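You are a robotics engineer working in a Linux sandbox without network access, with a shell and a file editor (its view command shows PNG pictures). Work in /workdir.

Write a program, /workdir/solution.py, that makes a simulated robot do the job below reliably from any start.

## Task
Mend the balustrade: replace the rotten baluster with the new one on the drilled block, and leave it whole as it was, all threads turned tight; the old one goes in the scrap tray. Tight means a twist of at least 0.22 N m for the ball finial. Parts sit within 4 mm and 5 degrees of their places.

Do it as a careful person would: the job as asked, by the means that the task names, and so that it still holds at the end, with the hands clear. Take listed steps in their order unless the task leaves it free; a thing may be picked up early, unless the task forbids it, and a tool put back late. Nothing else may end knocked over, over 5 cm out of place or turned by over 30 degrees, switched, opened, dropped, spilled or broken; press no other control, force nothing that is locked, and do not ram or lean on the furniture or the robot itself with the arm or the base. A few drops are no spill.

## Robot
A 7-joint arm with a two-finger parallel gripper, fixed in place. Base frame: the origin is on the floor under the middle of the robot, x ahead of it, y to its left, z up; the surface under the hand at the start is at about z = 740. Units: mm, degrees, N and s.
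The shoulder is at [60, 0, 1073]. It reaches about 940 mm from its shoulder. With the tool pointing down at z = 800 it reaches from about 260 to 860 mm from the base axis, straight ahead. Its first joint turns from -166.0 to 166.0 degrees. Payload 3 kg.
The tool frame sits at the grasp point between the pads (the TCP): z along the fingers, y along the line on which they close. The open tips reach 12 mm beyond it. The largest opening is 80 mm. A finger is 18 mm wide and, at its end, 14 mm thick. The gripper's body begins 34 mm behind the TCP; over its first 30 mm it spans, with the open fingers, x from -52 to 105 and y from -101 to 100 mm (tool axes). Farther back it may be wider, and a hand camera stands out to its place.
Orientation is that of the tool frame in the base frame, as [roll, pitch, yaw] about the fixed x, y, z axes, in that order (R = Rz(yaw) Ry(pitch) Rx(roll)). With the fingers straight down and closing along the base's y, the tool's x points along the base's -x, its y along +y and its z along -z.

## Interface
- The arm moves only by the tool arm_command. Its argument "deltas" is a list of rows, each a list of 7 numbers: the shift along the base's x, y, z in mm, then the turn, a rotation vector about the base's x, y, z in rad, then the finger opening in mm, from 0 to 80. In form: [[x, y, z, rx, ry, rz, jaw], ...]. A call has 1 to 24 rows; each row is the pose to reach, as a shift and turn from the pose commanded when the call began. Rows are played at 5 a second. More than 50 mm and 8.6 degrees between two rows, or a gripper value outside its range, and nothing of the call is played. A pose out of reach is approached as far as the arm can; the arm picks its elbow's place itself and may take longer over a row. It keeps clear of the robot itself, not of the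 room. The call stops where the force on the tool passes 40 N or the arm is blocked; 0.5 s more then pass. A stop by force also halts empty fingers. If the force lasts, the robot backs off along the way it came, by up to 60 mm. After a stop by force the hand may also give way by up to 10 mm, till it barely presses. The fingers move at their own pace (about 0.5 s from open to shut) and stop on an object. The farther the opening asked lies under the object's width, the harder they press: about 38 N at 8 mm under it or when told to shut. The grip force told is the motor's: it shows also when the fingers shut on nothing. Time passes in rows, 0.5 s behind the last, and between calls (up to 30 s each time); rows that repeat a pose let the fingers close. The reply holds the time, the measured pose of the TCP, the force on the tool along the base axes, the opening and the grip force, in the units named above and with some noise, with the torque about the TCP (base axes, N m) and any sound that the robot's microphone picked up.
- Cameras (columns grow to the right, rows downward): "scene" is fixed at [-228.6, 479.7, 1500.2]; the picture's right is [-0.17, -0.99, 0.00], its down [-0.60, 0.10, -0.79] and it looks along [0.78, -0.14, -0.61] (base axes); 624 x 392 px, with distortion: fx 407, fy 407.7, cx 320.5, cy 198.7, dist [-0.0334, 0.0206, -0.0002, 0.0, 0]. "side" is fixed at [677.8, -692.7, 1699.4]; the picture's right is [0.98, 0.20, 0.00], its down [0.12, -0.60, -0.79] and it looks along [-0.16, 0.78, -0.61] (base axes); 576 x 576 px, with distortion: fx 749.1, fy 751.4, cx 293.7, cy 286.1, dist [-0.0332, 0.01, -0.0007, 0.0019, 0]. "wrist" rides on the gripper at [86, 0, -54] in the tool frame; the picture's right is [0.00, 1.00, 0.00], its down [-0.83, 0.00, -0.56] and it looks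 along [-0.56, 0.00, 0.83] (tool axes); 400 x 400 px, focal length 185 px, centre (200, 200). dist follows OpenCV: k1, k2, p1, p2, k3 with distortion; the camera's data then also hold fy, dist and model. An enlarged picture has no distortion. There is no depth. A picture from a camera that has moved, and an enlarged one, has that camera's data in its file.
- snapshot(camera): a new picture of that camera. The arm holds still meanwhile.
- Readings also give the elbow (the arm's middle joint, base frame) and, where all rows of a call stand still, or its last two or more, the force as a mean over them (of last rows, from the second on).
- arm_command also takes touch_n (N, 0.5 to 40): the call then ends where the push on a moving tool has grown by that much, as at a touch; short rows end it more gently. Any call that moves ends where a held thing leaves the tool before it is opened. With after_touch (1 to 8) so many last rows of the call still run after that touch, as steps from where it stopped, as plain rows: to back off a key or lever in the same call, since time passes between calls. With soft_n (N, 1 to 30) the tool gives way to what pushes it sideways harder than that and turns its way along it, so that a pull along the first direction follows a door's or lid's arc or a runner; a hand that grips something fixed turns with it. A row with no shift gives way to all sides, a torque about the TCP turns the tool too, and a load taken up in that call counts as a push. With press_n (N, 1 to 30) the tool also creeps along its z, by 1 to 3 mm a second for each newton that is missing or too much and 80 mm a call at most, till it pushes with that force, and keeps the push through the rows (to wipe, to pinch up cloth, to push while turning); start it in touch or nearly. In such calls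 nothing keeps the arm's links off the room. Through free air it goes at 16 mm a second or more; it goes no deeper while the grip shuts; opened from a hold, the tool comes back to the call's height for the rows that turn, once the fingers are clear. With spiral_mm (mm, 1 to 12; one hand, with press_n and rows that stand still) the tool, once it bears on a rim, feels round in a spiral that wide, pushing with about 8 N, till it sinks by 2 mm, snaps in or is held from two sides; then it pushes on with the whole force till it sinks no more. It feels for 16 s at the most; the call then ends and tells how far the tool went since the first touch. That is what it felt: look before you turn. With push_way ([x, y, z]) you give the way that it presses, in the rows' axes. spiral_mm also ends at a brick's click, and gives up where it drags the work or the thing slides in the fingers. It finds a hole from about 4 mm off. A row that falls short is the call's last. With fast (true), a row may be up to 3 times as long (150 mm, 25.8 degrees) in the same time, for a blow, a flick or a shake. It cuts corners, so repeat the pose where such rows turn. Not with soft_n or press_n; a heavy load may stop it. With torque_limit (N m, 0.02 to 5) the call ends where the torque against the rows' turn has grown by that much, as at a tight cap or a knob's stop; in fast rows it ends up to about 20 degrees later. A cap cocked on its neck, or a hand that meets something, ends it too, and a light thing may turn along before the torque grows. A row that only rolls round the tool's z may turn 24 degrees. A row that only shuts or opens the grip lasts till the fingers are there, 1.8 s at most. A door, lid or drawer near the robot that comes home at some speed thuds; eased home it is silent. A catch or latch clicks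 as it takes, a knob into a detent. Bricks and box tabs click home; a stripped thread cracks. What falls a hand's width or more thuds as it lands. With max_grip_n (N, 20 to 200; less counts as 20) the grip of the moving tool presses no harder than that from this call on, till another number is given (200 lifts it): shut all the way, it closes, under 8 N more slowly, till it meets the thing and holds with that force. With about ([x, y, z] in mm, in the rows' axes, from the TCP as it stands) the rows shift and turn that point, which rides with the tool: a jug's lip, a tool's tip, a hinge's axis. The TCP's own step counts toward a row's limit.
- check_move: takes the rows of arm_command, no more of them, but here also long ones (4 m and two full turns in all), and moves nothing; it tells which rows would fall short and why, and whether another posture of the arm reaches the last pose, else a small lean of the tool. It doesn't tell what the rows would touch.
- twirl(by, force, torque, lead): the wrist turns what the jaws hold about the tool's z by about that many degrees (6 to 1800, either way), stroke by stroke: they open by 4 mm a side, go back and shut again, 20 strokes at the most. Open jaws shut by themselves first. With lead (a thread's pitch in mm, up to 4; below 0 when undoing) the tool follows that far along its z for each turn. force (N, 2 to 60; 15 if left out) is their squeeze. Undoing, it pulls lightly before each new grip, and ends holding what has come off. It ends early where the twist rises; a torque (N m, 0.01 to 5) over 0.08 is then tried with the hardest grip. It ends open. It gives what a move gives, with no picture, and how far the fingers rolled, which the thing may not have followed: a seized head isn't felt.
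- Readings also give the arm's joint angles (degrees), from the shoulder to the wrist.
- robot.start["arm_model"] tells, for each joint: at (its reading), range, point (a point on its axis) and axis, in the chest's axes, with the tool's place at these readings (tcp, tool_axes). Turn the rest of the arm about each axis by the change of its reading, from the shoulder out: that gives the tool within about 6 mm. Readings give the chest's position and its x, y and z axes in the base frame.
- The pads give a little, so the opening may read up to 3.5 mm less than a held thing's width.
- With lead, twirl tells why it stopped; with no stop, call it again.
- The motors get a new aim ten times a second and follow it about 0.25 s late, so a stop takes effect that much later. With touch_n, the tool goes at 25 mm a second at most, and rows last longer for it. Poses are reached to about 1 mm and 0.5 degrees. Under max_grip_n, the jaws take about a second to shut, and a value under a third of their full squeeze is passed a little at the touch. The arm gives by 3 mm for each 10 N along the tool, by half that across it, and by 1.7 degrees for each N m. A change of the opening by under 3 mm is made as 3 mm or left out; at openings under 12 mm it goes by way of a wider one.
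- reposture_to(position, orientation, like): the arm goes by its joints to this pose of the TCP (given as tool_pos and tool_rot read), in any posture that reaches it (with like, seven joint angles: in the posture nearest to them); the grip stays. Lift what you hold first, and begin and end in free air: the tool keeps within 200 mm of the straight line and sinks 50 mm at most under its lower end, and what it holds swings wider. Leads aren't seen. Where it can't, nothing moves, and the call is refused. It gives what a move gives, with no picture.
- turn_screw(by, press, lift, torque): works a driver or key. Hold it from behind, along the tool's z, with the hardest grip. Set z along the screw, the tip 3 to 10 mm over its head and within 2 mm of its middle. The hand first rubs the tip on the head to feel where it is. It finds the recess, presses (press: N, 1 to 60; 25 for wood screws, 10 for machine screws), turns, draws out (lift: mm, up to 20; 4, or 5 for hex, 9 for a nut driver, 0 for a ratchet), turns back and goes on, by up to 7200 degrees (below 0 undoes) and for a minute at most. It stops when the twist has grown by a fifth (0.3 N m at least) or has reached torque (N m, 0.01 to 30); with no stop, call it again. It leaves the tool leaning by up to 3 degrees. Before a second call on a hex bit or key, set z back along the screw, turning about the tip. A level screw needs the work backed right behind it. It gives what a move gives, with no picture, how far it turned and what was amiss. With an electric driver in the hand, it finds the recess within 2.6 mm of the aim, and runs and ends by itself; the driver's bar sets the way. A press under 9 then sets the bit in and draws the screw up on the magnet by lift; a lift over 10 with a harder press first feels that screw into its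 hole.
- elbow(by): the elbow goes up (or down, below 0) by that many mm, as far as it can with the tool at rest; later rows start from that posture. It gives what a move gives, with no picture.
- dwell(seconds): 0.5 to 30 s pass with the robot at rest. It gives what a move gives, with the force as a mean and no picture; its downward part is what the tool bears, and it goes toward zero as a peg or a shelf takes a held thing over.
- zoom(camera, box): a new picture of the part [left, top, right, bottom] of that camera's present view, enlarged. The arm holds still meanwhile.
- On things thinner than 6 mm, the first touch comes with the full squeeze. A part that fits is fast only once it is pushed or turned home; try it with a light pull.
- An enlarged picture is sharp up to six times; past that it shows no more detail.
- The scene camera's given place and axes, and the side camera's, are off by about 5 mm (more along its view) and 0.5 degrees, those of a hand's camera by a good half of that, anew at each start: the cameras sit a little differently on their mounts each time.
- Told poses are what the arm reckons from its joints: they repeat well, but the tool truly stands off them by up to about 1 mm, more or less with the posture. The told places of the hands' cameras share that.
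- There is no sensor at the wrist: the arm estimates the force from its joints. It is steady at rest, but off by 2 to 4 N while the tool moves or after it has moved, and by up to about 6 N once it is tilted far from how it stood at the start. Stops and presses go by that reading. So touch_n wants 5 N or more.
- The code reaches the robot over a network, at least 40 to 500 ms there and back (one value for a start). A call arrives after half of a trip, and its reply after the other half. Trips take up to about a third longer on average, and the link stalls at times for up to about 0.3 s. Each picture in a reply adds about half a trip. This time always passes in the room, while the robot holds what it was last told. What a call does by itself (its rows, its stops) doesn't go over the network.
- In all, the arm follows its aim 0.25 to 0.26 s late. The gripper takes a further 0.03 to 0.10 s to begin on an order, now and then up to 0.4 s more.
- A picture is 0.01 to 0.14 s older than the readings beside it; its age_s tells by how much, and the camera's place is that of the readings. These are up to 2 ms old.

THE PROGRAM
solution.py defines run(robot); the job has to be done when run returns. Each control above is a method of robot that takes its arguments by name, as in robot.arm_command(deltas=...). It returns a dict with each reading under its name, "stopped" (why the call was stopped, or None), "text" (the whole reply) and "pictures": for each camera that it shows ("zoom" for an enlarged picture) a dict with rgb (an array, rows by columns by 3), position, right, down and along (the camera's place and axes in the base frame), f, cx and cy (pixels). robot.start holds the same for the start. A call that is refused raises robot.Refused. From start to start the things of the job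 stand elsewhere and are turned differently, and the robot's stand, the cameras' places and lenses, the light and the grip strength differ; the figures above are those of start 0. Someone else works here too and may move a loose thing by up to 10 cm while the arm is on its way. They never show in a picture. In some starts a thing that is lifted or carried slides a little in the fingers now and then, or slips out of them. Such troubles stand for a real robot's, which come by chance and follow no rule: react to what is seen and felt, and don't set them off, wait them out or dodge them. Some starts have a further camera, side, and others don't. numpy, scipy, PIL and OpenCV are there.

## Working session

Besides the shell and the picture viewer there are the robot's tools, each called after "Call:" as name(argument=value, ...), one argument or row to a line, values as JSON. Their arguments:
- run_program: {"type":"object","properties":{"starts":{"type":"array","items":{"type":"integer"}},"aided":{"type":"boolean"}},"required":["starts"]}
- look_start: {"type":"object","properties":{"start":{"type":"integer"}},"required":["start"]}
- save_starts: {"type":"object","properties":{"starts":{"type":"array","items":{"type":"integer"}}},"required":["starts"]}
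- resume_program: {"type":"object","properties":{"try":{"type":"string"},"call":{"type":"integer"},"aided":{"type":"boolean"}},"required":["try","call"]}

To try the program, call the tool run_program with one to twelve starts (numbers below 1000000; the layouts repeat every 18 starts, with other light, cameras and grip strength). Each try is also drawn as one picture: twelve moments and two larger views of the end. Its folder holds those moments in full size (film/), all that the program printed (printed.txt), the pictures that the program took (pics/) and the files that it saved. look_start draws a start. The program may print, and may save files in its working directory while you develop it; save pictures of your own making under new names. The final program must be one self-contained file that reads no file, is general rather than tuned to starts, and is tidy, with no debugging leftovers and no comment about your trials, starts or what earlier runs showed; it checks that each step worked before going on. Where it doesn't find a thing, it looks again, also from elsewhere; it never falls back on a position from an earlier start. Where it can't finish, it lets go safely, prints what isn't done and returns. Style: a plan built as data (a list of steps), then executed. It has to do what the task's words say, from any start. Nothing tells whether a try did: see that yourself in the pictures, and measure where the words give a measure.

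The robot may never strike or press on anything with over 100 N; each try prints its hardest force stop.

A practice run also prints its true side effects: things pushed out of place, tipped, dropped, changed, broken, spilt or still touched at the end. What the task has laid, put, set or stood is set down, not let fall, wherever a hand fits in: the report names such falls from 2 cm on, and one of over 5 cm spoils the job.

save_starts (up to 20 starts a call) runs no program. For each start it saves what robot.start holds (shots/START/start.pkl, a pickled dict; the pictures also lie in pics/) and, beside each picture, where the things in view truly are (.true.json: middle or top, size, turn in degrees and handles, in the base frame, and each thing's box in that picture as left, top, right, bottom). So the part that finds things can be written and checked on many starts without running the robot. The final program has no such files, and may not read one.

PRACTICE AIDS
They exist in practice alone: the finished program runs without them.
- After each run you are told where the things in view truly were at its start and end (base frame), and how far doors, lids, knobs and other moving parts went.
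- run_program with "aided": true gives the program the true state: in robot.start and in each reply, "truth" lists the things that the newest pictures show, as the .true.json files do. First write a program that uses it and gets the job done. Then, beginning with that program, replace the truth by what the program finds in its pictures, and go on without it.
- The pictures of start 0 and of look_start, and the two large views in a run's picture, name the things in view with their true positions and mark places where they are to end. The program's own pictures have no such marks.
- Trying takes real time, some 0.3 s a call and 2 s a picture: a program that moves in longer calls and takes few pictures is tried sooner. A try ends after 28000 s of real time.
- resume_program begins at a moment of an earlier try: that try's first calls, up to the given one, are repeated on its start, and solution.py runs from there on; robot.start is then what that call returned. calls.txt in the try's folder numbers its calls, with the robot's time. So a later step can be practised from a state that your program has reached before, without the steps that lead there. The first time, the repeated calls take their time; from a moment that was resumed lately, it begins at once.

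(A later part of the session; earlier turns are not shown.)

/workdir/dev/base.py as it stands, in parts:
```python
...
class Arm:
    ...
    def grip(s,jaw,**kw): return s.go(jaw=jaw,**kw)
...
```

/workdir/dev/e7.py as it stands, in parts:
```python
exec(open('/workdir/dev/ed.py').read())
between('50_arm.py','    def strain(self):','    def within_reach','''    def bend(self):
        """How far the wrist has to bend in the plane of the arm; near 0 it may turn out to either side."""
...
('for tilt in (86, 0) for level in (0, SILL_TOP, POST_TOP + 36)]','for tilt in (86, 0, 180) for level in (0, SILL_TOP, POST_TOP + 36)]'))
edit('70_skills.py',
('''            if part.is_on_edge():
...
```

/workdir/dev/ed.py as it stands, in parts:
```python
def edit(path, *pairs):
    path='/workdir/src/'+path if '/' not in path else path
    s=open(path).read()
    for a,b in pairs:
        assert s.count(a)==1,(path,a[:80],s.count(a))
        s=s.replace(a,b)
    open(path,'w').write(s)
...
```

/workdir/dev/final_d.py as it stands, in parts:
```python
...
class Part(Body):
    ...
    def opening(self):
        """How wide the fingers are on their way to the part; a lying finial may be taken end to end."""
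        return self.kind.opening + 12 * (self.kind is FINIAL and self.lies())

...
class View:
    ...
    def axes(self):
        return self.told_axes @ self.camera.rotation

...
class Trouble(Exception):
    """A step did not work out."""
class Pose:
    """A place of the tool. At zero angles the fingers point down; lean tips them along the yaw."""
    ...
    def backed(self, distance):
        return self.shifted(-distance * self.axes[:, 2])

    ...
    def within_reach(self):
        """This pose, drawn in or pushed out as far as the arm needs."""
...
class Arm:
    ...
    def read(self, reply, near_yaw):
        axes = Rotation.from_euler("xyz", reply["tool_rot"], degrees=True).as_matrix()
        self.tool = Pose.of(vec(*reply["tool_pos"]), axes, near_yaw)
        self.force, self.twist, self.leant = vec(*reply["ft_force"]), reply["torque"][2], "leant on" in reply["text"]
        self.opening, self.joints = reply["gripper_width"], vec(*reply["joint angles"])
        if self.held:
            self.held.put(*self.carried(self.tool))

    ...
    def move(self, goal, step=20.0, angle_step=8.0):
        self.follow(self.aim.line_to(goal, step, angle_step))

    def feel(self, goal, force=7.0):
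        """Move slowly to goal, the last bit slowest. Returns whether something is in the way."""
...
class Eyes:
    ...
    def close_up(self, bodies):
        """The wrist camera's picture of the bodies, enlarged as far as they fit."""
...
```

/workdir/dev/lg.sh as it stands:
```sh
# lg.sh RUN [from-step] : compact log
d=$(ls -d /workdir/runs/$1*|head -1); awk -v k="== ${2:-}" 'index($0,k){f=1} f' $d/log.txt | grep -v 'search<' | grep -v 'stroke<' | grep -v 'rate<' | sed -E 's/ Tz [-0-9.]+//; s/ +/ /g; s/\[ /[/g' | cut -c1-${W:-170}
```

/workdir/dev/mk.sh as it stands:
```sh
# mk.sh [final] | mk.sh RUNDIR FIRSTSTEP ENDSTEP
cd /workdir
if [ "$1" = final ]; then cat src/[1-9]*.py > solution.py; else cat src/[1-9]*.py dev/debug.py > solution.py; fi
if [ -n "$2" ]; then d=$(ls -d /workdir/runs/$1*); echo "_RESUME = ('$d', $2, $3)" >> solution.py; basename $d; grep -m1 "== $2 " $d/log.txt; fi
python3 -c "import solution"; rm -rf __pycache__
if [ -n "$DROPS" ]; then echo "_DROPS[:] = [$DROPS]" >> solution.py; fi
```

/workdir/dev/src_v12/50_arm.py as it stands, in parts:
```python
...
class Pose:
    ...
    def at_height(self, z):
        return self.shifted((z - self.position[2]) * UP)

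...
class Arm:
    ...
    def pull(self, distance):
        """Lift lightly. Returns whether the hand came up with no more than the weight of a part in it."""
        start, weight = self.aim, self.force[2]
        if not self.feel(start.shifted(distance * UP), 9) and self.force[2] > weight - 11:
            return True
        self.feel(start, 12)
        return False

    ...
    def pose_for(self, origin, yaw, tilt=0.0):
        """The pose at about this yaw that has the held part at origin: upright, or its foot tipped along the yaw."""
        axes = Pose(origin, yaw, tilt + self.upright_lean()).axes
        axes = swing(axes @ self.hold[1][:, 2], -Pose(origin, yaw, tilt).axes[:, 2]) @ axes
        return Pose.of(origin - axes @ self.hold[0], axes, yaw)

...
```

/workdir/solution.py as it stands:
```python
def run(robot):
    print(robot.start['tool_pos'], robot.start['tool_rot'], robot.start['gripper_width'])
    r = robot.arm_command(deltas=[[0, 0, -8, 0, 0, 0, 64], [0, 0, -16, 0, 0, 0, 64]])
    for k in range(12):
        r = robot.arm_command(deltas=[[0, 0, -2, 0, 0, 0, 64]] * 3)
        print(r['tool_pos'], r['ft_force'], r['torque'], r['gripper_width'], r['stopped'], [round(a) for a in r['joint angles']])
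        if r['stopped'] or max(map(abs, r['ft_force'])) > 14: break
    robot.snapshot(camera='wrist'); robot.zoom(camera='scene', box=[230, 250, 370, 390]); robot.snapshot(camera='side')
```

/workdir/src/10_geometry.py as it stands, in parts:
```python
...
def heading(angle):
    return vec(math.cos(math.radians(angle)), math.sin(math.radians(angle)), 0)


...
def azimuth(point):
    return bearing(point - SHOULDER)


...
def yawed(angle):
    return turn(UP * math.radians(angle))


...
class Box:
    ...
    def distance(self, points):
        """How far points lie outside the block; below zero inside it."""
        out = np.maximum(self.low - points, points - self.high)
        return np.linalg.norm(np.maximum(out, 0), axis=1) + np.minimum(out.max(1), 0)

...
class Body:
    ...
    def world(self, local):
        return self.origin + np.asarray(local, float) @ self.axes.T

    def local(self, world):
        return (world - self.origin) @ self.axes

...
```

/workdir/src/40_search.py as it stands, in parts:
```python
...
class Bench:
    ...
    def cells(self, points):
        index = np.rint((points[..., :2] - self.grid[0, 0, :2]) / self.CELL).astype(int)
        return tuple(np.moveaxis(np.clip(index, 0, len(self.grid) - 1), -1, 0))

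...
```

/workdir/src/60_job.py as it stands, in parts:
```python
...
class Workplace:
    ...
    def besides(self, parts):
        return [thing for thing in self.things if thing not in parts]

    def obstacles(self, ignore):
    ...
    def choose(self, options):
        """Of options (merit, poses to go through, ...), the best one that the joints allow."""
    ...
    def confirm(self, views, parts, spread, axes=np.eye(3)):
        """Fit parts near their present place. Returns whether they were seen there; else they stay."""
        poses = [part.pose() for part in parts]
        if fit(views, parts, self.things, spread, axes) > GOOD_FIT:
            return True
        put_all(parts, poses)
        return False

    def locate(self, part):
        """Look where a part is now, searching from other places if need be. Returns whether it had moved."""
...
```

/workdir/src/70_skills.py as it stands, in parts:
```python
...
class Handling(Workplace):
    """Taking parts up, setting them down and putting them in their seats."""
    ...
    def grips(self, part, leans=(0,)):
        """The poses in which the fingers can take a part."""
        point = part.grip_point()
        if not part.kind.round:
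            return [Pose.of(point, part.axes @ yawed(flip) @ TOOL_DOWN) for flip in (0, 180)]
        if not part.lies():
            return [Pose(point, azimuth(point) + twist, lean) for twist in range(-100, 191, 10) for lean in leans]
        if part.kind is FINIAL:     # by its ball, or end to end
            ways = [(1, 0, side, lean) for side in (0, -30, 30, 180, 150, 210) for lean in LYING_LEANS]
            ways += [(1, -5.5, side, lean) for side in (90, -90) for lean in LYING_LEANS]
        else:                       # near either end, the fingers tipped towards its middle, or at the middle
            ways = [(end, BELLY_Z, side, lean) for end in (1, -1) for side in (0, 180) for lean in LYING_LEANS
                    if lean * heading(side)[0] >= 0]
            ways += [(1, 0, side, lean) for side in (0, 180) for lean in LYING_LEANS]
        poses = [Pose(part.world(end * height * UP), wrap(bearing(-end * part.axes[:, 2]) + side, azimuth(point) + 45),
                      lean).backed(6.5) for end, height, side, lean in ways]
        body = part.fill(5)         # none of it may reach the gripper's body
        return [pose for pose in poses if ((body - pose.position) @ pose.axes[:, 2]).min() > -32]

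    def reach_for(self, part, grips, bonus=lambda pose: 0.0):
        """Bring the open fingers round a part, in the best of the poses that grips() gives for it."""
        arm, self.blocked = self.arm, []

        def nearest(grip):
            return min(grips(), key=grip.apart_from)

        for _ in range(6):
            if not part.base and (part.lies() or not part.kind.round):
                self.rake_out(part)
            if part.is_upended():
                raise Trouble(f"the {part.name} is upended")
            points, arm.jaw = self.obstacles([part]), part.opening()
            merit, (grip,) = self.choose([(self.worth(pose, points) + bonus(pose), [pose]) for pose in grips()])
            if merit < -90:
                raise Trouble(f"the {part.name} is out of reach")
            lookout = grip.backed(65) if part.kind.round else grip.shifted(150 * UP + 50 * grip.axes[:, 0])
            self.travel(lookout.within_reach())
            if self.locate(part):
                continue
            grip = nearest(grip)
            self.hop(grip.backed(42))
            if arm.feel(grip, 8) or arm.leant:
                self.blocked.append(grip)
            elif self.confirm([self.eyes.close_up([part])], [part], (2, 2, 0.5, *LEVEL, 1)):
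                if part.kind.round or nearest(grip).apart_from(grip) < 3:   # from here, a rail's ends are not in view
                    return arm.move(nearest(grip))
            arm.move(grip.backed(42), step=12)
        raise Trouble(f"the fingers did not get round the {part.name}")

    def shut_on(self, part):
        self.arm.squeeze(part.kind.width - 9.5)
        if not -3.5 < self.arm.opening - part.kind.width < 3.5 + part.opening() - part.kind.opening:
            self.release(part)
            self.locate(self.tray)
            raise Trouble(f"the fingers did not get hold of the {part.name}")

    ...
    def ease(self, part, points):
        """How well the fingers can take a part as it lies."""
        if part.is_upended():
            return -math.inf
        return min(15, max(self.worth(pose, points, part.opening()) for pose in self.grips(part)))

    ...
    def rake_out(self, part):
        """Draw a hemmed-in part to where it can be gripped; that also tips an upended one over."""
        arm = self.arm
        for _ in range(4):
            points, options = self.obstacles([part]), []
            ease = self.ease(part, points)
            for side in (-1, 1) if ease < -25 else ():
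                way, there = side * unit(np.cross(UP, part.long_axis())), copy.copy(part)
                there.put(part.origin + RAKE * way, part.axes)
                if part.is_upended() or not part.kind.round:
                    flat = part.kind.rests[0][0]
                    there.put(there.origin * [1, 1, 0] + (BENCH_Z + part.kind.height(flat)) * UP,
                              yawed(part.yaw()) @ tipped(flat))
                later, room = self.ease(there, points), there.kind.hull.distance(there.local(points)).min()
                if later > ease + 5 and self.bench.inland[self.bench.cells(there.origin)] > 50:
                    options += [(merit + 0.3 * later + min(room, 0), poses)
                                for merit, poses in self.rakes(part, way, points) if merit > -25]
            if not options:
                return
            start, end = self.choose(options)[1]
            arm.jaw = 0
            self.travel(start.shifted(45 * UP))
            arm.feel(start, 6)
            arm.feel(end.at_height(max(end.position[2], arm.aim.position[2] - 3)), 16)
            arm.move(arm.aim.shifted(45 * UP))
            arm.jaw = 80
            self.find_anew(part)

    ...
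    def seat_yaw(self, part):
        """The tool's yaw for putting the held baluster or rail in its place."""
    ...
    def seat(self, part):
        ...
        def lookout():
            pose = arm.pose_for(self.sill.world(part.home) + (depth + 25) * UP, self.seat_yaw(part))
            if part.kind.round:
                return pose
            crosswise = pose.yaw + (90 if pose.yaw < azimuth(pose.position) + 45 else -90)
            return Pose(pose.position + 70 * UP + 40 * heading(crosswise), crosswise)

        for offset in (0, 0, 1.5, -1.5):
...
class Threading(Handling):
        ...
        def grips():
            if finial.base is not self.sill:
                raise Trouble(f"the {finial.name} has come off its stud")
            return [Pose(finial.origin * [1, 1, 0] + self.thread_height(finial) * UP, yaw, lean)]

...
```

```bash
cd /workdir && python3 - <<'E'
exec(open('/workdir/dev/ed.py').read())
edit('70_skills.py',
('''            return [Pose.of(point, part.axes @ yawed(flip) @ TOOL_DOWN) for flip in (0, 180)]
''', '''            return [Pose.of(point + offset * part.axes[:, 0], part.axes @ yawed(flip) @ TOOL_DOWN)
                    for offset in ((0,) if part.base else (0, -25, 25, -50, 50)) for flip in (0, 180)]
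'''),
('''    def reach_for(self, part, grips, bonus''', '''    def grip_worth(self, part, pose, points):
        """How good a grip is. A rail is taken off its middle only where the fingers have no room there."""
        worth, offset = self.worth(pose, points, part.opening()), abs(part.local(pose.position)[0])
        return worth if part.kind.round or offset < 1 else min(worth, 0.1 * worth) - 6 - 0.1 * offset

    def reach_for(self, part, grips, bonus'''),
('''            merit, (grip,) = self.choose([(self.worth(pose, points) + bonus(pose), [pose]) for pose in grips()])
''', '''            merit, (grip,) = self.choose([(self.grip_worth(part, pose, points) + bonus(pose), [pose])
                                          for pose in grips()])
'''),
('''            if arm.feel(grip, 8) or arm.leant:
                self.blocked.append(grip)
            elif self.confirm([self.eyes.close_up([part])], [part], (2, 2, 0.5, *LEVEL, 1)):
''', '''            blocked = arm.feel(grip, 8) or arm.leant
            if not blocked and self.confirm([self.eyes.close_up([part])], [part], (2, 2, 0.5, *LEVEL, 1)):
'''),
('''            arm.move(grip.backed(42), step=12)
        raise Trouble(f"the fingers did not get round''', '''            arm.move(grip.backed(42), step=12)
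            if blocked:
                self.hop(lookout.within_reach())
                self.blocked = [] if self.locate(part) else self.blocked + [grip]
        raise Trouble(f"the fingers did not get round'''),
('''            self.locate(self.tray)
            raise Trouble(f"the fingers did not get hold''', '''            self.locate(self.tray)      # its wall may have come between the fingers
            raise Trouble(f"the fingers did not get hold'''),
('''max(self.worth(pose, points, part.opening()) for pose in self.grips(part)))''',
 '''max(self.grip_worth(part, pose, points) for pose in self.grips(part)))'''),
('''        arm = self.arm
        for _ in range(4):
            points, options = self.obstacles([part]), []
            ease = self.ease(part, points)
''', '''        arm, not_to_push = self.arm, self.obstacles(self.besides([self.tray, self.block]))
        for _ in range(4):
            points, options = self.obstacles([part]), []
            ease = self.ease(part, points)
'''),
('''                later, room = self.ease(there, points), there.kind.hull.distance(there.local(points)).min()
                if later > ease + 5 and self.bench.inland[self.bench.cells(there.origin)] > 50:
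''', '''                room, leeway = (there.kind.hull.distance(there.local(cloud)).min() for cloud in (points, not_to_push))
                later = self.ease(there, points)
                if later > ease + 5 and leeway > -4 and self.bench.inland[self.bench.cells(there.origin)] > 50:
'''))
E
awk 'length>120' src/*.py; sh dev/mk.sh 115_start826 10 11 && echo "_LOST = 'handrail'" >> solution.py
```

```text
115_start826
516.6 #256 == 10 put the handrail back
```

Call:
resume_program(
  try="113_start826",
  call=264,
  aided=true,
)

```text
start 826: the program ran to its end; ended at 611 s after 43 calls; force stops 0; side effects: none; picture: runs/118_start826/film.png
truly, at the start (base frame, mm): balustrade sill middle [587.0, 380.0, 846.0], turned -105.0 degrees; baluster middle [608.0, 458.0, 841.0], turned -105.0 degrees; baluster middle [751.0, 48.0, 829.0], turned -62.0 degrees; baluster middle [580.0, 353.0, 841.0], turned -105.0 degrees; baluster middle [566.0, 301.0, 841.0], turned -105.0 degrees; drilled rail middle [587.0, 380.0, 913.0], turned -105.0 degrees; handrail middle [587.0, 380.0, 931.0], turned -105.0 degrees; ball finial middle [622.0, 510.0, 965.0], turned -105.0 degrees; ball finial middle [552.0, 249.0, 965.0], turned -105.0 degrees; rotten baluster middle [594.0, 406.0, 841.0], turned -105.0 degrees; scrap tray top [395.0, 536.0, 744.0], turned -45.0 degrees; scrap tray middle [395.0, 536.0, 755.0], turned -45.0 degrees
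truly, at the end (base frame, mm): balustrade sill middle [586.0, 381.0, 846.0], turned -105.0 degrees; baluster middle [607.0, 459.0, 841.0], turned -105.0 degrees; baluster middle [593.0, 406.0, 841.0], turned -21.0 degrees; baluster middle [579.0, 355.0, 841.0], turned -105.0 degrees; baluster middle [564.0, 303.0, 841.0], turned -105.0 degrees; drilled rail middle [586.0, 380.0, 913.0], turned -105.0 degrees; handrail middle [586.0, 381.0, 931.0], turned -105.0 degrees; ball finial middle [440.0, 410.0, 763.0], turned -20.0 degrees; ball finial middle [259.0, 590.0, 763.0], turned -101.0 degrees; rotten baluster middle [390.0, 536.0, 757.0], turned 137.0 degrees; scrap tray top [397.0, 539.0, 744.0], turned -45.0 degrees; scrap tray middle [397.0, 539.0, 755.0], turned -45.0 degrees; leaflet middle [661.0, 703.0, 873.0], turned -44.0 degrees; drilled block middle [751.0, 48.0, 752.0], turned -62.0 degrees
The balustrade is mended.
```

```bash
cd /workdir; d=$(ls -d runs/118*); grep -v 'search<\|rate<\| gap ' $d/log.txt | sed -E 's/ Tz [-0-9.]+//; s/ +/ /g; s/\[ /[/g; s/ J [-0-9 ]+ sw.*//' | cut -c1-160 | sed -n 8,60p
```

```text
547.5 #268 == 10 put the handrail back
547.5 #269 choose reach_for 3 [132.6 0.1 0.2]
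571.0 #270 hop<travel<reach_for 9 [314.1 393.4 905. ] F [-0.9 -1.1 -0.2] w 63.5
571.0 #271 fit108 confirm<locate v6 handrail 1 0.90 [280.9 430.4 751.1] yaw 132.5 tilt 0.2 d [0.1 -0.3 0.5] true [281.0, 430.0, 751.0] -47.0 0
573.2 #272 hop<reach_for<take 6 [281.1 430.2 797.1] F [-1.2 -0.1 -0.9] w 63.5
575.1 #273 reach_for<take<put_rail_back 9 {'touch_n': 8} [280.6 430.7 774.2] F [-2.4 -0.8 -0.1] w 63.5 stopped in row 5: the force on the tool changed by as muc
576.1 #274 reach_for<take<put_rail_back 6 {'touch_n': 8} [281.3 430.3 774.1] F [-2.9 -1.4 0.9] w 63.5 stopped in row 2: the force on the tool changed by as much
577.1 #275 move<reach_for<take 2 [280.4 430. 797.2] F [-1.1 -1.8 -1.9] w 63.5
578.9 #276 hop<reach_for<take 6 [313.7 393.4 904.5] F [-0.6 -1.7 -2.3] w 63.5
578.9 #277 fit109 confirm<locate v7 handrail 1 0.21 [274.9 414.9 751.2] yaw 134.9 tilt 0.2 d [-6. -15.5 0.1] true [324.0, 404.0, 751.0] -47.0 0
578.9 #279 choose reach_for -8 [132.8 0.1 0.2]
581.1 #280 hop<travel<reach_for 4 [374.2 348.8 904.5] F [-2.1 -0.9 -1. ] w 63.5
581.1 #281 fit110 confirm<locate v9 handrail 1 0.77 [323.6 404.5 750.9] yaw 132.7 tilt 0.2 d [-0.6 0.1 -0.2] true [324.0, 404.0, 751.0] -47.0 0
583.2 #282 hop<reach_for<take 6 [339.9 386. 796.4] F [-0.1 -1.6 -2.1] w 63.5
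586.0 #283 reach_for<take<put_rail_back 9 {'touch_n': 8} [339.9 386.1 755.2] F [-1.4 0.2 -1.2] w 63.5
586.0 #284 fit111 confirm<reach_for v10 handrail 1 0.80 [323.8 404.7 751.8] yaw 132.7 tilt 0.2 d [0.2 0.2 1. ] true [324.0, 404.0, 751.0] -47.0 0
586.9 #285 move<reach_for<take 1 [339.8 386.1 755.2] F [-1.4 0.2 -1.2] w 63.5
589.1 #286 take<put_rail_back<f 7 {'max_grip_n': 200} [339.9 386.1 756.4] F [-1.6 -0.3 -0.5] w 50.0
590.8 #287 pull<lift<_l 5 {'touch_n': 9} [340.1 386.2 769.4] F [-1.1 -1.4 -2.9] w 50.0
595.4 #288 hop<travel<sight_guides 19 [540.5 366.3 1060.9] F [-1.1 0.4 -2.6] w 50.0
595.4 #289 fit112 confirm<locate v11 sill 6 0.71 [585.4 381.1 740.1] yaw 74.5 tilt 0.1 d [-0.7 1.1 0.7] true [586.0, 380.0, 846.0] -105.0 0
595.4 #290 fit113 sight_guides<seat v12 guides 1 0.76 [585.8 381.5 740.1] yaw 74.4 tilt 0.1 d [0.3 0.4 0. ] 
598.7 #291 hop<hover<_h 12 [579. 357.5 973.6] F [-1.1 0.3 -2.9] w 50.0
598.7 #292 fit114 check_hold<hover v13 handrail 1 0.80 [585.5 381. 969. ] yaw 74.9 tilt 0.2 d [0.2 -0.2 0.1] true [585.0, 381.0, 968.0] -105.0 0
600.1 #293 move<hover<_h 1 [578.9 357.3 973.8] F [-1.1 -0.3 -2.4] w 50.0
600.9 #294 move<hover<_h 1 [579.2 358.3 974.1] F [-2.5 -0.6 -2.1] w 50.0
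605.7 #295 seat<put_rail_back<f 21 {'touch_n': 12} [579.4 358.5 959.9] F [-1.3 -2.1 -2.9] w 50.0
605.7 #296 fit115 check_hold<enter v14 handrail 1 0.80 [586.1 382. 955.3] yaw 74.7 tilt 0.3 d [0.1 -0. -0.1] true [586.0, 382.0, 955.0] -105.0 0
608.5 #297 seat<put_rail_back<f 7 {'touch_n': 8} [579.5 358. 936.2] F [-2.3 -0.3 1.7] w 50.0
609.9 #298 let_go<release<seat 1 [579.4 357.9 936.3] F [-2. 0. -0.6] w 64.0
611.3 #299 move<release<seat 4 [579.1 358.3 978.8] F [-1.9 -0.7 -1.4] w 64.0
611.3 #299 !! The balustrade is mended.
```

```bash
cd /workdir && sh dev/mk.sh 115_start822 9 11 && cat >> solution.py <<'E'
_gw = Handling.grip_worth
Handling.grip_worth = lambda s, part, pose, points: _gw(s, part, pose, points) - 70 * (not part.kind.round and not part.base and abs(part.local(pose.position)[0]) < 40)
E
grep -m1 "== 9 " runs/115_start826/log.txt
```

```text
115_start822
490.9 #239 == 9 put the drilled rail back
475.7 #231 == 9 put the drilled rail back
```

Call:
resume_program(
  try="115_start822",
  call=239,
  aided=true,
)

```text
start 822: the program ran to its end; ended at 751 s after 131 calls; force stops 0; side effects: none; picture: runs/119_start822/film.png
truly, at the start (base frame, mm): balustrade sill middle [516.0, 411.0, 846.0], turned -75.0 degrees; baluster middle [495.0, 490.0, 841.0], turned -75.0 degrees; baluster middle [721.0, 227.0, 829.0], turned -67.0 degrees; baluster middle [523.0, 385.0, 841.0], turned -75.0 degrees; baluster middle [537.0, 333.0, 841.0], turned -75.0 degrees; drilled rail middle [516.0, 411.0, 913.0], turned -75.0 degrees; handrail middle [516.0, 411.0, 931.0], turned -75.0 degrees; ball finial middle [481.0, 542.0, 965.0], turned -75.0 degrees; ball finial middle [551.0, 281.0, 965.0], turned -75.0 degrees; rotten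 baluster middle [509.0, 437.0, 841.0], turned -75.0 degrees; scrap tray top [289.0, 571.0, 744.0], turned -45.0 degrees
truly, at the end (base frame, mm): balustrade sill middle [515.0, 409.0, 846.0], turned -75.0 degrees; baluster middle [494.0, 487.0, 841.0], turned -75.0 degrees; baluster middle [508.0, 435.0, 841.0], turned -7.0 degrees; baluster middle [522.0, 383.0, 841.0], turned -75.0 degrees; baluster middle [536.0, 331.0, 841.0], turned -75.0 degrees; drilled rail middle [515.0, 408.0, 913.0], turned -75.0 degrees; handrail middle [643.0, 434.0, 751.0], turned -55.0 degrees; ball finial middle [140.0, 609.0, 763.0], turned -53.0 degrees; ball finial middle [800.0, 51.0, 763.0], turned -18.0 degrees; rotten baluster middle [284.0, 568.0, 757.0], turned 135.0 degrees; scrap tray top [289.0, 571.0, 744.0], turned -45.0 degrees
put the handrail back: the arm was stopped (the pose was not reached)
put the handrail back: the handrail is out of reach
put the handrail back: the handrail is out of reach
put the handrail back: the handrail is out of reach
Not done: put the handrail back
```

```bash
cd /workdir; d=$(ls -d runs/119*); grep -v 'search<\|rate<\| gap ' $d/log.txt | sed -E 's/ Tz [-0-9.]+//; s/ +/ /g; s/\[ /[/g; s/ J [-0-9 ]+ sw.*//' | grep 'choose\|check_hold\|seat<\|!!\|==' | cut -c1-170
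```

```text
 0.0 #240 == 9 put the drilled rail back
493.2 #244 choose reach_for -7 [135. -0. 0.]
524.5 #259 fit9 check_hold<hover v7 drilled rail 1 0.96 [515.6 412.1 964.1] yaw 104.7 tilt 0.3 d [-0.6 0.2 -0. ] true [516.0, 412.0, 964.0] -75.0 0
532.2 #262 seat<put_rail_back<f 20 {'touch_n': 12} [503.9 459.3 960.8] F [-2.1 0.2 -0.5] w 37.4
532.2 #263 fit10 check_hold<enter v8 drilled rail 1 0.96 [516.6 410.9 952.9] yaw 104.9 tilt 0.4 d [0.3 -0.1 0.1] true [517.0, 411.0, 953.0] -75.0 0
536.7 #264 seat<put_rail_back<f 9 {'touch_n': 8} [503.8 459.6 920.7] F [-3. -1.4 3.4] w 37.4 stopped in row 9: the force on the tool changed by as much as was asked; the 
539.1 #266 == 10 put the handrail back
539.1 #267 choose reach_for -7 [137.9 -0. 0. ]
568.1 #281 fit15 check_hold<hover v13 handrail 1 0.94 [518. 410.8 967.7] yaw 105.7 tilt 0.6 d [-0.2 -0. -0.9] true [518.0, 411.0, 969.0] -74.0 0
575.3 #284 seat<put_rail_back<f 20 {'touch_n': 12} [531.8 362.8 963.4] F [-2.7 2.1 4.9] w 50.0
575.3 #285 fit16 check_hold<enter v14 handrail 1 0.95 [517.6 411.4 957.3] yaw 105.8 tilt 2.0 d [-0.3 -0.4 -1.5] true [518.0, 411.0, 959.0] -74.0 2
577.7 #286 pull<seat<put_rail_back 5 {'touch_n': 9} [531.9 361.6 973.3] F [1. 2.1 -1.4] w 50.0
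589.6 #291 fit19 check_hold<hover v17 handrail 1 0.95 [518.8 409.3 968.8] yaw 105.9 tilt 0.5 d [0.2 -0. -0.2] true [519.0, 409.0, 970.0] -74.0 0
596.9 #294 seat<put_rail_back<f 21 {'touch_n': 12} [531. 361.7 962.8] F [-3.3 3.4 7.2] w 50.0
596.9 #295 fit20 check_hold<enter v18 handrail 1 0.95 [516.8 410.5 956.9] yaw 106.0 tilt 2.1 d [-0. 0.1 -0.9] true [517.0, 410.0, 958.0] -74.0 2
599.4 #296 pull<seat<put_rail_back 5 {'touch_n': 9} [531.7 361. 973.4] F [-1.7 -0.6 -1.7] w 50.0
610.9 #301 fit23 check_hold<hover v21 handrail 1 0.92 [519.1 409.6 967.6] yaw 105.4 tilt 1.4 d [-0.2 -0.2 -1.2] true [520.0, 409.0, 969.0] -75.0 1
618.2 #304 seat<put_rail_back<f 21 {'touch_n': 12} [531.2 361.4 962. ] F [-0.8 2.3 4.6] w 50.0
618.2 #305 fit24 check_hold<enter v22 handrail 1 0.94 [517.3 410. 956. ] yaw 105.9 tilt 2.6 d [0.5 -0.3 -1.2] true [518.0, 410.0, 957.0] -74.0 3
620.7 #306 pull<seat<put_rail_back 5 {'touch_n': 9} [531.9 361. 974. ] F [-0.1 2.2 -2.8] w 50.0
634.7 #313 fit27 check_hold<hover v25 handrail 1 0.95 [519.2 406.9 969.1] yaw 105.7 tilt 0.5 d [0. -0.1 0.1] true [519.0, 407.0, 970.0] -74.0 0
641.7 #316 seat<put_rail_back<f 20 {'touch_n': 12} [532.7 357.8 965.1] F [-2.8 0.2 10.4] w 50.0
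641.7 #317 fit28 check_hold<enter v26 handrail 1 0.94 [519.2 406.4 961.5] yaw 105.7 tilt 0.2 d [0.3 -0.2 -0.3] true [519.0, 406.0, 962.0] -74.0 0
644.2 #318 pull<seat<put_rail_back 5 {'touch_n': 9} [532.7 357.7 972.9] F [-1.3 1.9 -1.1] w 50.0
645.9 #319 pull<seat<put_rail_back 5 {'touch_n': 12} [532.9 357.7 965.4] F [-3.3 -0.3 9.5] w 50.0
648.9 #321 !! put the handrail back: the arm was stopped (the pose was not reached)
680.3 #333 == 10 put the handrail back
680.3 #334 choose reach_for -57 [125.1 -0. -0.3]
714.0 #343 choose reach_for -117 [125.1 -0. -0.3]
714.0 #343 !! put the handrail back: the handrail is out of reach
717.4 #345 == 10 put the handrail back
717.4 #346 choose reach_for -57 [125.1 -0. -0.3]
728.4 #355 choose reach_for -117 [125.1 -0. -0.3]
728.4 #355 !! put the handrail back: the handrail is out of reach
731.7 #357 == 10 put the handrail back
731.7 #358 choose reach_for -57 [125.1 -0. -0.3]
742.8 #367 choose reach_for -117 [125. -0. -0.3]
742.8 #367 !! put the handrail back: the handrail is out of reach
750.5 #370 !! Not done: put the handrail back
```

```bash
cd /workdir && d=$(ls -d runs/119*); grep -v 'search<\|rate<\| gap ' $d/log.txt | sed -E 's/ Tz [-0-9.]+//; s/ +/ /g; s/\[ /[/g; s/stopped in row ([0-9]+): the force on the tool changed.* J/touch\1 J/' | awk '/#25[5-9] /{f=1} /#346 /{f=0} f' | cut -c1-170 | grep -v "#29[0-9] \|#30[0-9] "
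```

```text
519.1 #255 hop<travel<sight_guides 7 [541.6 469.8 1059.1] F [-0.6 0.9 -1.9] w 37.4 J 63 24 -22 89 9 68 23 sw 10
519.1 #256 fit7 confirm<locate v5 sill 5 0.84 [515.4 411.5 739.8] yaw 104.8 tilt 0.0 d [-0.3 0.2 0.3] true [515.0, 411.0, 846.0] -75.0 0
519.1 #257 fit8 sight_guides<seat v6 guides 1 0.73 [516. 411.6 739.8] yaw 104.7 tilt 0.0 d [0.6 0. 0.1] 
524.5 #258 hop<hover<_h 21 [503.4 460.4 972.1] F [-2.1 0.9 0.9] w 37.4 J 55 21 -10 104 5 54 -62 sw 4
524.5 #259 fit9 check_hold<hover v7 drilled rail 1 0.96 [515.6 412.1 964.1] yaw 104.7 tilt 0.3 d [-0.6 0.2 -0. ] true [516.0, 412.0, 964.0] -75.0 0
526.7 #260 move<hover<_h 1 [503.3 460.4 972.2] F [-2. 1. 0.9] w 37.4 J 55 21 -10 104 5 54 -62 sw 4
527.6 #261 move<hover<_h 1 [504.3 460.2 971.8] F [-2.3 1.5 0.6] w 37.4 J 55 21 -10 104 5 54 -62 sw 4
532.2 #262 seat<put_rail_back<f 20 {'touch_n': 12} [503.9 459.3 960.8] F [-2.1 0.2 -0.5] w 37.4 J 55 22 -10 104 5 53 -62 sw 4
532.2 #263 fit10 check_hold<enter v8 drilled rail 1 0.96 [516.6 410.9 952.9] yaw 104.9 tilt 0.4 d [0.3 -0.1 0.1] true [517.0, 411.0, 953.0] -75.0 0
536.7 #264 seat<put_rail_back<f 9 {'touch_n': 8} [503.8 459.6 920.7] F [-3. -1.4 3.4] w 37.4 touch9 J 54 25 -9 106 5 48 -62 sw 4
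537.7 #265 let_go<release<seat 1 [504.8 459.3 920.7] F [-0.3 0.1 3.5] w 52.4 J 54 25 -9 106 5 48 -63 sw 4
539.1 #266 move<release<seat 4 [504.2 458.9 965.5] F [0. 1.4 0. ] w 52.4 J 54 22 -9 104 4 53 -62 sw 4
539.1 #266 == 10 put the handrail back
539.1 #267 choose reach_for -7 [137.9 -0. 0. ]
543.9 #268 hop<travel<reach_for 17 [354.8 283.6 903.9] F [-0.3 1.2 3.1] w 64.4 J 55 -5 -11 154 -2 31 -92 sw -1
543.9 #269 fit11 confirm<locate v9 handrail 1 0.78 [279.8 350.8 749.8] yaw 138.1 tilt 0.0 d [-0.6 0.4 -0.5] true [280.0, 351.0, 751.0] -42.0 0
546.0 #270 hop<reach_for<take 6 [317.6 317.2 796. ] F [0.3 0.8 3.1] w 64.4 J 57 14 -5 153 5 12 -90 sw 1
548.8 #271 reach_for<take<put_rail_back 9 {'touch_n': 8} [317.3 317.4 754.1] F [-2.7 0.8 3.7] w 64.4 J 54 22 -2 151 6 6 -91 sw 1
548.8 #272 fit12 confirm<reach_for v10 handrail 1 0.94 [279.7 350.8 750.2] yaw 138.1 tilt 0.1 d [-0.1 0. 0.4] true [280.0, 351.0, 751.0] -42.0 0
549.9 #273 move<reach_for<take 1 [317.3 317.4 754.2] F [-2.9 0.8 3.7] w 64.4 J 54 22 -2 151 6 6 -91 sw 1
552.0 #274 take<put_rail_back<f 7 {'max_grip_n': 200} [317.7 316.9 754.2] F [-3.2 0.4 3.1] w 50.0 J 55 22 -2 151 6 6 -91 sw 2
553.8 #275 pull<lift<_l 5 {'touch_n': 9} [317.5 316.9 768. ] F [0.5 0.2 -1.8] w 50.0 J 57 19 -4 152 8 8 -93 sw 2
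559.8 #276 hop<travel<sight_guides 24 [532.1 364.4 1056.9] F [-0.5 0. -0.8] w 50.0 J 57 9 -20 109 3 62 2 sw 3
561.8 #277 hop<travel<sight_guides 7 [568.2 371.9 1060.1] F [-1.5 1.9 -0.8] w 50.0 J 55 15 -21 100 6 64 17 sw 6
561.8 #278 fit13 confirm<locate v11 sill 6 0.75 [517.7 411.1 740.2] yaw 105.7 tilt 0.0 d [1.7 -0.4 0.3] true [515.0, 411.0, 846.0] -75.0 0
561.8 #279 fit14 sight_guides<seat v12 guides 1 0.00 [517.7 411.1 740.2] yaw 105.7 tilt 0.0 d [0. 0. 0.] 
568.1 #280 hop<hover<_h 24 [531.8 361.7 972.5] F [-0.5 0.3 -0.7] w 50.0 J 50 14 -13 115 3 50 -70 sw 3
568.1 #281 fit15 check_hold<hover v13 handrail 1 0.94 [518. 410.8 967.7] yaw 105.7 tilt 0.6 d [-0.2 -0. -0.9] true [518.0, 411.0, 969.0] -74.0 0
569.8 #282 move<hover<_h 1 [531.8 361.7 972.9] F [-0.5 1.2 -1.4] w 50.0 J 49 14 -12 115 4 50 -70 sw 3
570.6 #283 move<hover<_h 1 [532.1 361.9 973.1] F [-0.3 1.2 -1.2] w 50.0 J 49 14 -12 115 4 50 -70 sw 3
575.3 #284 seat<put_rail_back<f 20 {'touch_n': 12} [531.8 362.8 963.4] F [-2.7 2.1 4.9] w 50.0 J 49 15 -12 115 4 49 -70 sw 3
575.3 #285 fit16 check_hold<enter v14 handrail 1 0.95 [517.6 411.4 957.3] yaw 105.8 tilt 2.0 d [-0.3 -0.4 -1.5] true [518.0, 411.0, 959.0] -74.0 2
577.7 #286 pull<seat<put_rail_back 5 {'touch_n': 9} [531.9 361.6 973.3] F [1. 2.1 -1.4] w 50.0 J 49 14 -12 115 4 50 -71 sw 3
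583.2 #287 hop<travel<sight_guides 23 [570.9 372.2 1061.1] F [0.6 0.4 -1.1] w 50.0 J 54 15 -20 100 6 65 16 sw 6
583.2 #288 fit17 confirm<locate v15 sill 6 0.79 [517.9 409.8 740.3] yaw 105.8 tilt 0.0 d [0.3 -1.4 0.1] true [515.0, 411.0, 846.0] -75.0 0
583.2 #289 fit18 sight_guides<seat v16 guides 1 0.00 [517.9 409.8 740.3] yaw 105.8 tilt 0.0 d [0. 0. 0.] 
627.4 #310 fit26 sight_guides<seat v24 guides 1 0.00 [518.4 408.3 740.5] yaw 105.8 tilt 0.0 d [0. 0. 0.] 
633.4 #311 hop<hover<_h 24 [533.5 357.6 1000.5] F [-0.8 2.2 1.6] w 50.0 J 49 11 -14 116 11 51 -76 sw 3
634.7 #312 hop<hover<_h 3 [532.9 358.2 973. ] F [-0.4 1. -0.2] w 50.0 J 48 13 -13 117 12 47 -77 sw 3
634.7 #313 fit27 check_hold<hover v25 handrail 1 0.95 [519.2 406.9 969.1] yaw 105.7 tilt 0.5 d [0. -0.1 0.1] true [519.0, 407.0, 970.0] -74.0 0
636.2 #314 move<hover<_h 1 [533.1 357.9 973.3] F [-1.5 1.2 -0.5] w 50.0 J 48 13 -13 117 12 47 -78 sw 3
637.1 #315 move<hover<_h 1 [532. 358.2 972.5] F [-1. 1.8 0. ] w 50.0 J 48 13 -13 117 12 47 -78 sw 3
641.7 #316 seat<put_rail_back<f 20 {'touch_n': 12} [532.7 357.8 965.1] F [-2.8 0.2 10.4] w 50.0 J 48 13 -12 117 13 46 -78 sw 3
641.7 #317 fit28 check_hold<enter v26 handrail 1 0.94 [519.2 406.4 961.5] yaw 105.7 tilt 0.2 d [0.3 -0.2 -0.3] true [519.0, 406.0, 962.0] -74.0 0
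644.2 #318 pull<seat<put_rail_back 5 {'touch_n': 9} [532.7 357.7 972.9] F [-1.3 1.9 -1.1] w 50.0 J 48 13 -12 117 12 47 -78 sw 3
645.9 #319 pull<seat<put_rail_back 5 {'touch_n': 12} [532.9 357.7 965.4] F [-3.3 -0.3 9.5] w 50.0 J 47 13 -12 118 13 46 -78 sw 3
647.5 #320 let_go<release<give_up 1 [533.1 357.7 965.7] F [-0.4 2.5 1.4] w 64.0 J 47 13 -12 118 12 46 -78 sw 3
648.9 #321 move<release<give_up 4 [533.7 352.5 1004.8] F [-1. -0.1 1.5] w 64.0 heard: thud J 47 10 -12 116 11 51 -77 sw 2
648.9 #321 !! put the handrail back: the arm was stopped (the pose was not reached)
650.0 #322 draw_back<recover<g 1 [533.7 352.6 1005.2] F [-1.5 0. 2.1] w 80.0 J 47 10 -12 116 11 51 -77 sw 2
651.5 #323 move<draw_back<recover 4 [535.7 347.2 1049.7] F [-2.6 0.1 0.3] w 80.0 J 46 7 -12 113 9 57 -76 sw 2
655.0 #324 hop<travel<look_from_above 14 [414.2 404. 1160.3] F [-0.9 2.2 1.9] w 80.0 J 52 0 -6 105 5 81 44 sw 0
658.3 #326 hop<travel<look_from_above 12 [522.2 301.1 1159.8] F [0. 1.9 1.4] w 80.0 J 44 1 -9 103 -6 80 -54 sw 0
658.3 #327 fit29 confirm<find_anew v28 sill 6 0.75 [515.4 408.8 740.4] yaw 105.3 tilt 0.0 d [-3. 0.5 -0.1] true [515.0, 409.0, 846.0] -75.0 0
673.3 #328 hop<travel<look_from_above 20 [577.4 477.6 1070.1] F [-0.4 -0.1 1.8] w 80.0 J 54 32 -19 74 18 78 67 sw 12
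676.7 #330 hop<travel<look_from_above 13 [612.4 359.7 1070.1] F [-2. 1. 1.9] w 80.0 J 43 24 -11 83 0 78 -33 sw 4
680.3 #332 hop<travel<look_from_above 13 [722.2 414.7 1069.5] F [-0.4 -0.5 2.2] w 80.0 J 32 45 2 52 -8 76 -131 sw -3
680.3 #333 == 10 put the handrail back
680.3 #334 choose reach_for -57 [125.1 -0. -0.3]
704.9 #335 hop<travel<reach_for 9 [701. 351.4 904.5] F [-0.7 1.9 1.1] w 64.0 J 30 42 -2 80 1 56 -97 sw 2
704.9 #336 fit142 confirm<locate v32 handrail 1 0.77 [643.4 433.5 749.6] yaw 125.1 tilt 0.3 d [-0.5 0.3 -0.1] true [643.0, 434.0, 751.0] -55.0 0
707.1 #337 hop<reach_for<take 6 [671.8 392.9 795.9] F [1. 0.6 2. ] w 64.0 J 33 52 -1 81 0 46 -92 sw 1
709.9 #338 reach_for<take<put_rail_back 9 {'touch_n': 8} [676.7 394.9 764.3] F [-1.3 1.2 2.3] w 64.0 the forearm leant on something, up to 34 N J 33 56 0 77 0 44 -92 sw 0
710.9 #339 reach_for<take<put_rail_back 4 {'touch_n': 8} [676.9 395.7 763.2] F [-0.4 1.8 3.5] w 64.0 stopped in row 2: the arm was blocked (forearm on something outside);
712.1 #340 move<reach_for<take 3 [671.4 392.1 795.5] F [-1.7 3. 0.4] w 64.0 the forearm leant on something, up to 7 N J 33 51 -1 81 0 46 -92 sw 0
714.0 #341 hop<reach_for<take 6 [699.9 351.4 903.9] F [-0.1 0.4 1.7] w 64.0 J 29 42 0 80 0 56 -96 sw 0
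714.0 #342 fit143 confirm<locate v33 handrail 1 0.77 [643.3 433.8 749.7] yaw 125.1 tilt 0.3 d [-0.1 0.3 0.1] true [643.0, 434.0, 751.0] -55.0 0
714.0 #343 choose reach_for -117 [125.1 -0. -0.3]
714.0 #343 !! put the handrail back: the handrail is out of reach
715.9 #344 draw_back<recover<g 1 [700.3 351.3 903.8] F [-1.2 1.2 2.2] w 80.0 J 29 42 0 80 0 57 -96 sw 0
717.4 #345 move<draw_back<recover 4 [700.3 351.1 949.1] F [-0.8 0.4 2.6] w 80.0 J 28 39 0 78 0 61 -96 sw 0
717.4 #345 == 10 put the handrail back
```

```bash
cd /workdir && grep -v 'search<\|rate<\| gap ' runs/115_start822/log.txt | sed -E 's/ Tz [-0-9.]+//; s/ +/ /g; s/\[ /[/g; s/stopped in row ([0-9]+): the force on the tool changed.* J/touch\1 J/' | awk '/== 10 /{f=1} /== 11 /{f=0} f' | cut -c1-150 | tail -12
```

```text
557.5 #274 hop<travel<sight_guides 24 [515.3 411.6 1057.6] F [-0.3 1.3 -1.4] w 50.0 J 60 12 -19 105 4 62 5 sw 4
559.1 #275 hop<travel<sight_guides 5 [554.9 421.6 1059.5] F [-1.9 -0.9 -0.2] w 50.0 J 58 19 -21 95 7 66 20 sw 8
559.1 #276 fit63 confirm<locate v54 sill 6 0.89 [515.8 411.4 739.9] yaw 105.0 tilt 0.0 d [0. -0.1 0.3] 
559.1 #277 fit64 sight_guides<seat v55 guides 1 0.86 [516. 411.4 739.9] yaw 104.9 tilt 0.0 d [0.2 -0. -0. ] 
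564.8 #278 hop<hover<_h 22 [516.3 411.1 972. ] F [-1.5 1.7 -0.9] w 50.0 J 52 17 -11 110 4 51 -66 sw 3
564.8 #279 fit65 check_hold<hover v56 handrail 1 0.80 [515.7 411.3 967.7] yaw 105.1 tilt 0.1 d [-0.5 -0. -1. ] 
566.3 #280 move<hover<_h 1 [516.3 411.1 972.2] F [-1.4 1.6 -1. ] w 50.0 J 52 17 -11 110 4 51 -66 sw 3
571.0 #281 seat<put_rail_back<f 20 {'touch_n': 12} [516.4 410.9 960.8] F [-4.1 0.3 0.7] w 50.0 J 52 18 -11 111 4 50 -66 sw 3
571.0 #282 fit66 check_hold<enter v57 handrail 1 0.80 [515.9 411.1 956.7] yaw 105.2 tilt 0.3 d [0.1 0. 0.2] 
573.9 #283 seat<put_rail_back<f 7 {'touch_n': 8} [516. 411.4 933.6] F [-2.7 -0.2 1.1] w 50.0 J 51 20 -10 112 5 47 -66 sw 4
575.0 #284 let_go<release<seat 1 [516.8 411.6 933. ] F [0.6 0.2 3.3] w 64.0 J 51 21 -10 112 5 47 -67 sw 4
576.4 #285 move<release<seat 4 [516. 410.9 977.9] F [-1.9 1.6 1.9] w 64.0 J 51 17 -10 110 4 52 -66 sw 3
```

```bash
cd /workdir && python3 - <<'E'
exec(open('/workdir/dev/ed.py').read())
edit('70_skills.py',
('''            pose = arm.pose_for(self.sill.world(part.home) + (depth + 25) * UP, self.seat_yaw(part))
            if part.kind.round:
                return pose
            crosswise = pose.yaw + (90 if pose.yaw < azimuth(pose.position) + 45 else -90)
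            return Pose(pose.position + 70 * UP + 40 * heading(crosswise), crosswise)
''', '''            above = self.sill.world(part.home) + (depth + 25) * UP
            pose = arm.pose_for(above, self.seat_yaw(part))
            if part.kind.round:
                return pose
            crosswise = pose.yaw + (90 if pose.yaw < azimuth(above) + 45 else -90)
            return Pose(above + 40 * heading(crosswise), crosswise).at_height(pose.position[2] + 70)
'''))
edit('50_arm.py', ('''        start, weight = self.aim, self.force[2]
''', '''        start, weight = self.aim, min(self.force[2], 3.0)       # any more is a press that is about to end
'''))
E
sh dev/mk.sh 115_start822 9 11 && cat >> solution.py <<'E'
_gw = Handling.grip_worth
Handling.grip_worth = lambda s, part, pose, points: _gw(s, part, pose, points) - 70 * (not part.kind.round and not part.base and abs(part.local(pose.position)[0]) < 40)
E
```

```text
115_start822
490.9 #239 == 9 put the drilled rail back
```

Call:
resume_program(
  try="115_start822",
  call=239,
  aided=true,
)

```text
start 822: the program ran to its end; ended at 577 s after 49 calls; force stops 0; side effects: none; picture: runs/120_start822/film.png
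truly, at the start (base frame, mm): balustrade sill middle [516.0, 411.0, 846.0], turned -75.0 degrees; baluster middle [495.0, 490.0, 841.0], turned -75.0 degrees; baluster middle [721.0, 227.0, 829.0], turned -67.0 degrees; baluster middle [523.0, 385.0, 841.0], turned -75.0 degrees; baluster middle [537.0, 333.0, 841.0], turned -75.0 degrees; drilled rail middle [516.0, 411.0, 913.0], turned -75.0 degrees; handrail middle [516.0, 411.0, 931.0], turned -75.0 degrees; ball finial middle [481.0, 542.0, 965.0], turned -75.0 degrees; ball finial middle [551.0, 281.0, 965.0], turned -75.0 degrees; rotten baluster middle [509.0, 437.0, 841.0], turned -75.0 degrees; scrap tray top [289.0, 571.0, 744.0], turned -45.0 degrees
truly, at the end (base frame, mm): balustrade sill middle [515.0, 411.0, 846.0], turned -75.0 degrees; baluster middle [495.0, 489.0, 841.0], turned -75.0 degrees; baluster middle [508.0, 437.0, 841.0], turned -7.0 degrees; baluster middle [522.0, 385.0, 841.0], turned -75.0 degrees; baluster middle [536.0, 333.0, 841.0], turned -75.0 degrees; drilled rail middle [515.0, 411.0, 913.0], turned -75.0 degrees; handrail middle [516.0, 411.0, 931.0], turned -75.0 degrees; ball finial middle [140.0, 609.0, 763.0], turned -53.0 degrees; rotten baluster middle [284.0, 568.0, 757.0], turned 135.0 degrees; scrap tray top [289.0, 571.0, 744.0], turned -45.0 degrees; drilled block middle [721.0, 227.0, 752.0], turned -67.0 degrees; leaflet middle [580.0, 705.0, 873.0], turned -47.0 degrees; scrap tray middle [289.0, 571.0, 755.0], turned -45.0 degrees
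The balustrade is mended.
```

```bash
cd /workdir; d=$(ls -d runs/120*); grep -v 'search<\|rate<\| gap ' $d/log.txt | sed -E 's/ Tz [-0-9.]+//; s/ +/ /g; s/\[ /[/g; s/ J [-0-9 ]+ sw.*//' | grep 'choose\|check_hold\|seat<\|guides 1\|!!\|==' | cut -c1-150; grep -h "guides 1" runs/11[5-8]*/log.txt runs/112*/log.txt runs/10[0-9]_*/log.txt 2>/dev/null | awk '{for(i=1;i<=NF;i++) if($i=="guides" && $(i+1)=="1") print $(i+2)}' | sort | uniq -c | head -20
```

```text
 0.0 #240 == 9 put the drilled rail back
493.2 #244 choose reach_for -7 [135. -0. 0.]
518.9 #257 fit8 sight_guides<seat v6 guides 1 0.90 [515.8 411.3 739.7] yaw 104.8 tilt 0.0 d [0.4 0.2 0. ] 
522.6 #259 fit9 check_hold<hover v7 drilled rail 1 0.96 [515.6 411.6 963.5] yaw 105.1 tilt 0.4 d [-0.4 -0. -0.4] true [516.0, 412.0, 964.0] -75.0 1
530.1 #262 seat<put_rail_back<f 20 {'touch_n': 12} [503.4 460.2 960.6] F [-1.2 -0.1 0.9] w 37.4
530.1 #263 fit10 check_hold<enter v8 drilled rail 1 0.96 [516.1 411.7 953.1] yaw 105.0 tilt 0.3 d [0.1 0.2 0.6] true [516.0, 411.0, 953.0] -75.0 0
534.0 #264 seat<put_rail_back<f 9 {'touch_n': 8} [503.3 459.9 920.1] F [-3.4 -0.4 6.6] w 37.4
536.5 #266 == 10 put the handrail back
536.5 #267 choose reach_for -7 [137.9 -0. 0. ]
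558.4 #279 fit14 sight_guides<seat v12 guides 1 0.84 [515.8 411.2 739.9] yaw 104.9 tilt 0.0 d [-0. 0.3 -0. ] 
564.2 #281 fit15 check_hold<hover v13 handrail 1 0.94 [515.1 411.3 967.3] yaw 105.3 tilt 0.3 d [-0.3 0.1 -0.7] true [516.0, 411.0, 969.0] -75.0 0
571.3 #284 seat<put_rail_back<f 20 {'touch_n': 12} [528.8 362.6 959.2] F [-4.2 -1.2 0.8] w 50.0
571.3 #285 fit16 check_hold<enter v14 handrail 1 0.94 [515.1 410.8 955.1] yaw 105.5 tilt 0.5 d [-0.2 -0.1 -0.1] true [516.0, 411.0, 956.0] -75.0 0
574.3 #286 seat<put_rail_back<f 7 {'touch_n': 8} [528.8 362.6 934.2] F [-3.2 -0.3 2.5] w 50.0
576.8 #288 !! The balustrade is mended.
      4 0.70
      2 0.71
      2 0.73
      3 0.74
     10 0.75
      3 0.76
      2 0.77
      3 0.78
     21 0.79
      1 0.80
      6 0.81
      6 0.83
      1 0.84
      7 0.85
      4 0.86
      1 0.87
      6 0.88
      4 0.89
      2 0.90
      2 0.91
```

```bash
cd /workdir && sh dev/mk.sh final && cp solution.py dev/final_e.py && rm -rf dev/src_v13 && cp -r src dev/src_v13 && awk 'length>120' solution.py; python3 -m pyflakes solution.py 2>&1 | head -3; grep -c "open(\|pickle\|truth" solution.py; md5sum solution.py; ls runs | grep -E "start(833|83[5-9]|84[0-5])$"
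```

```text
python3.13: No module named pyflakes
0
687f85c2a173d0008cb32afc190d1b23  solution.py
```

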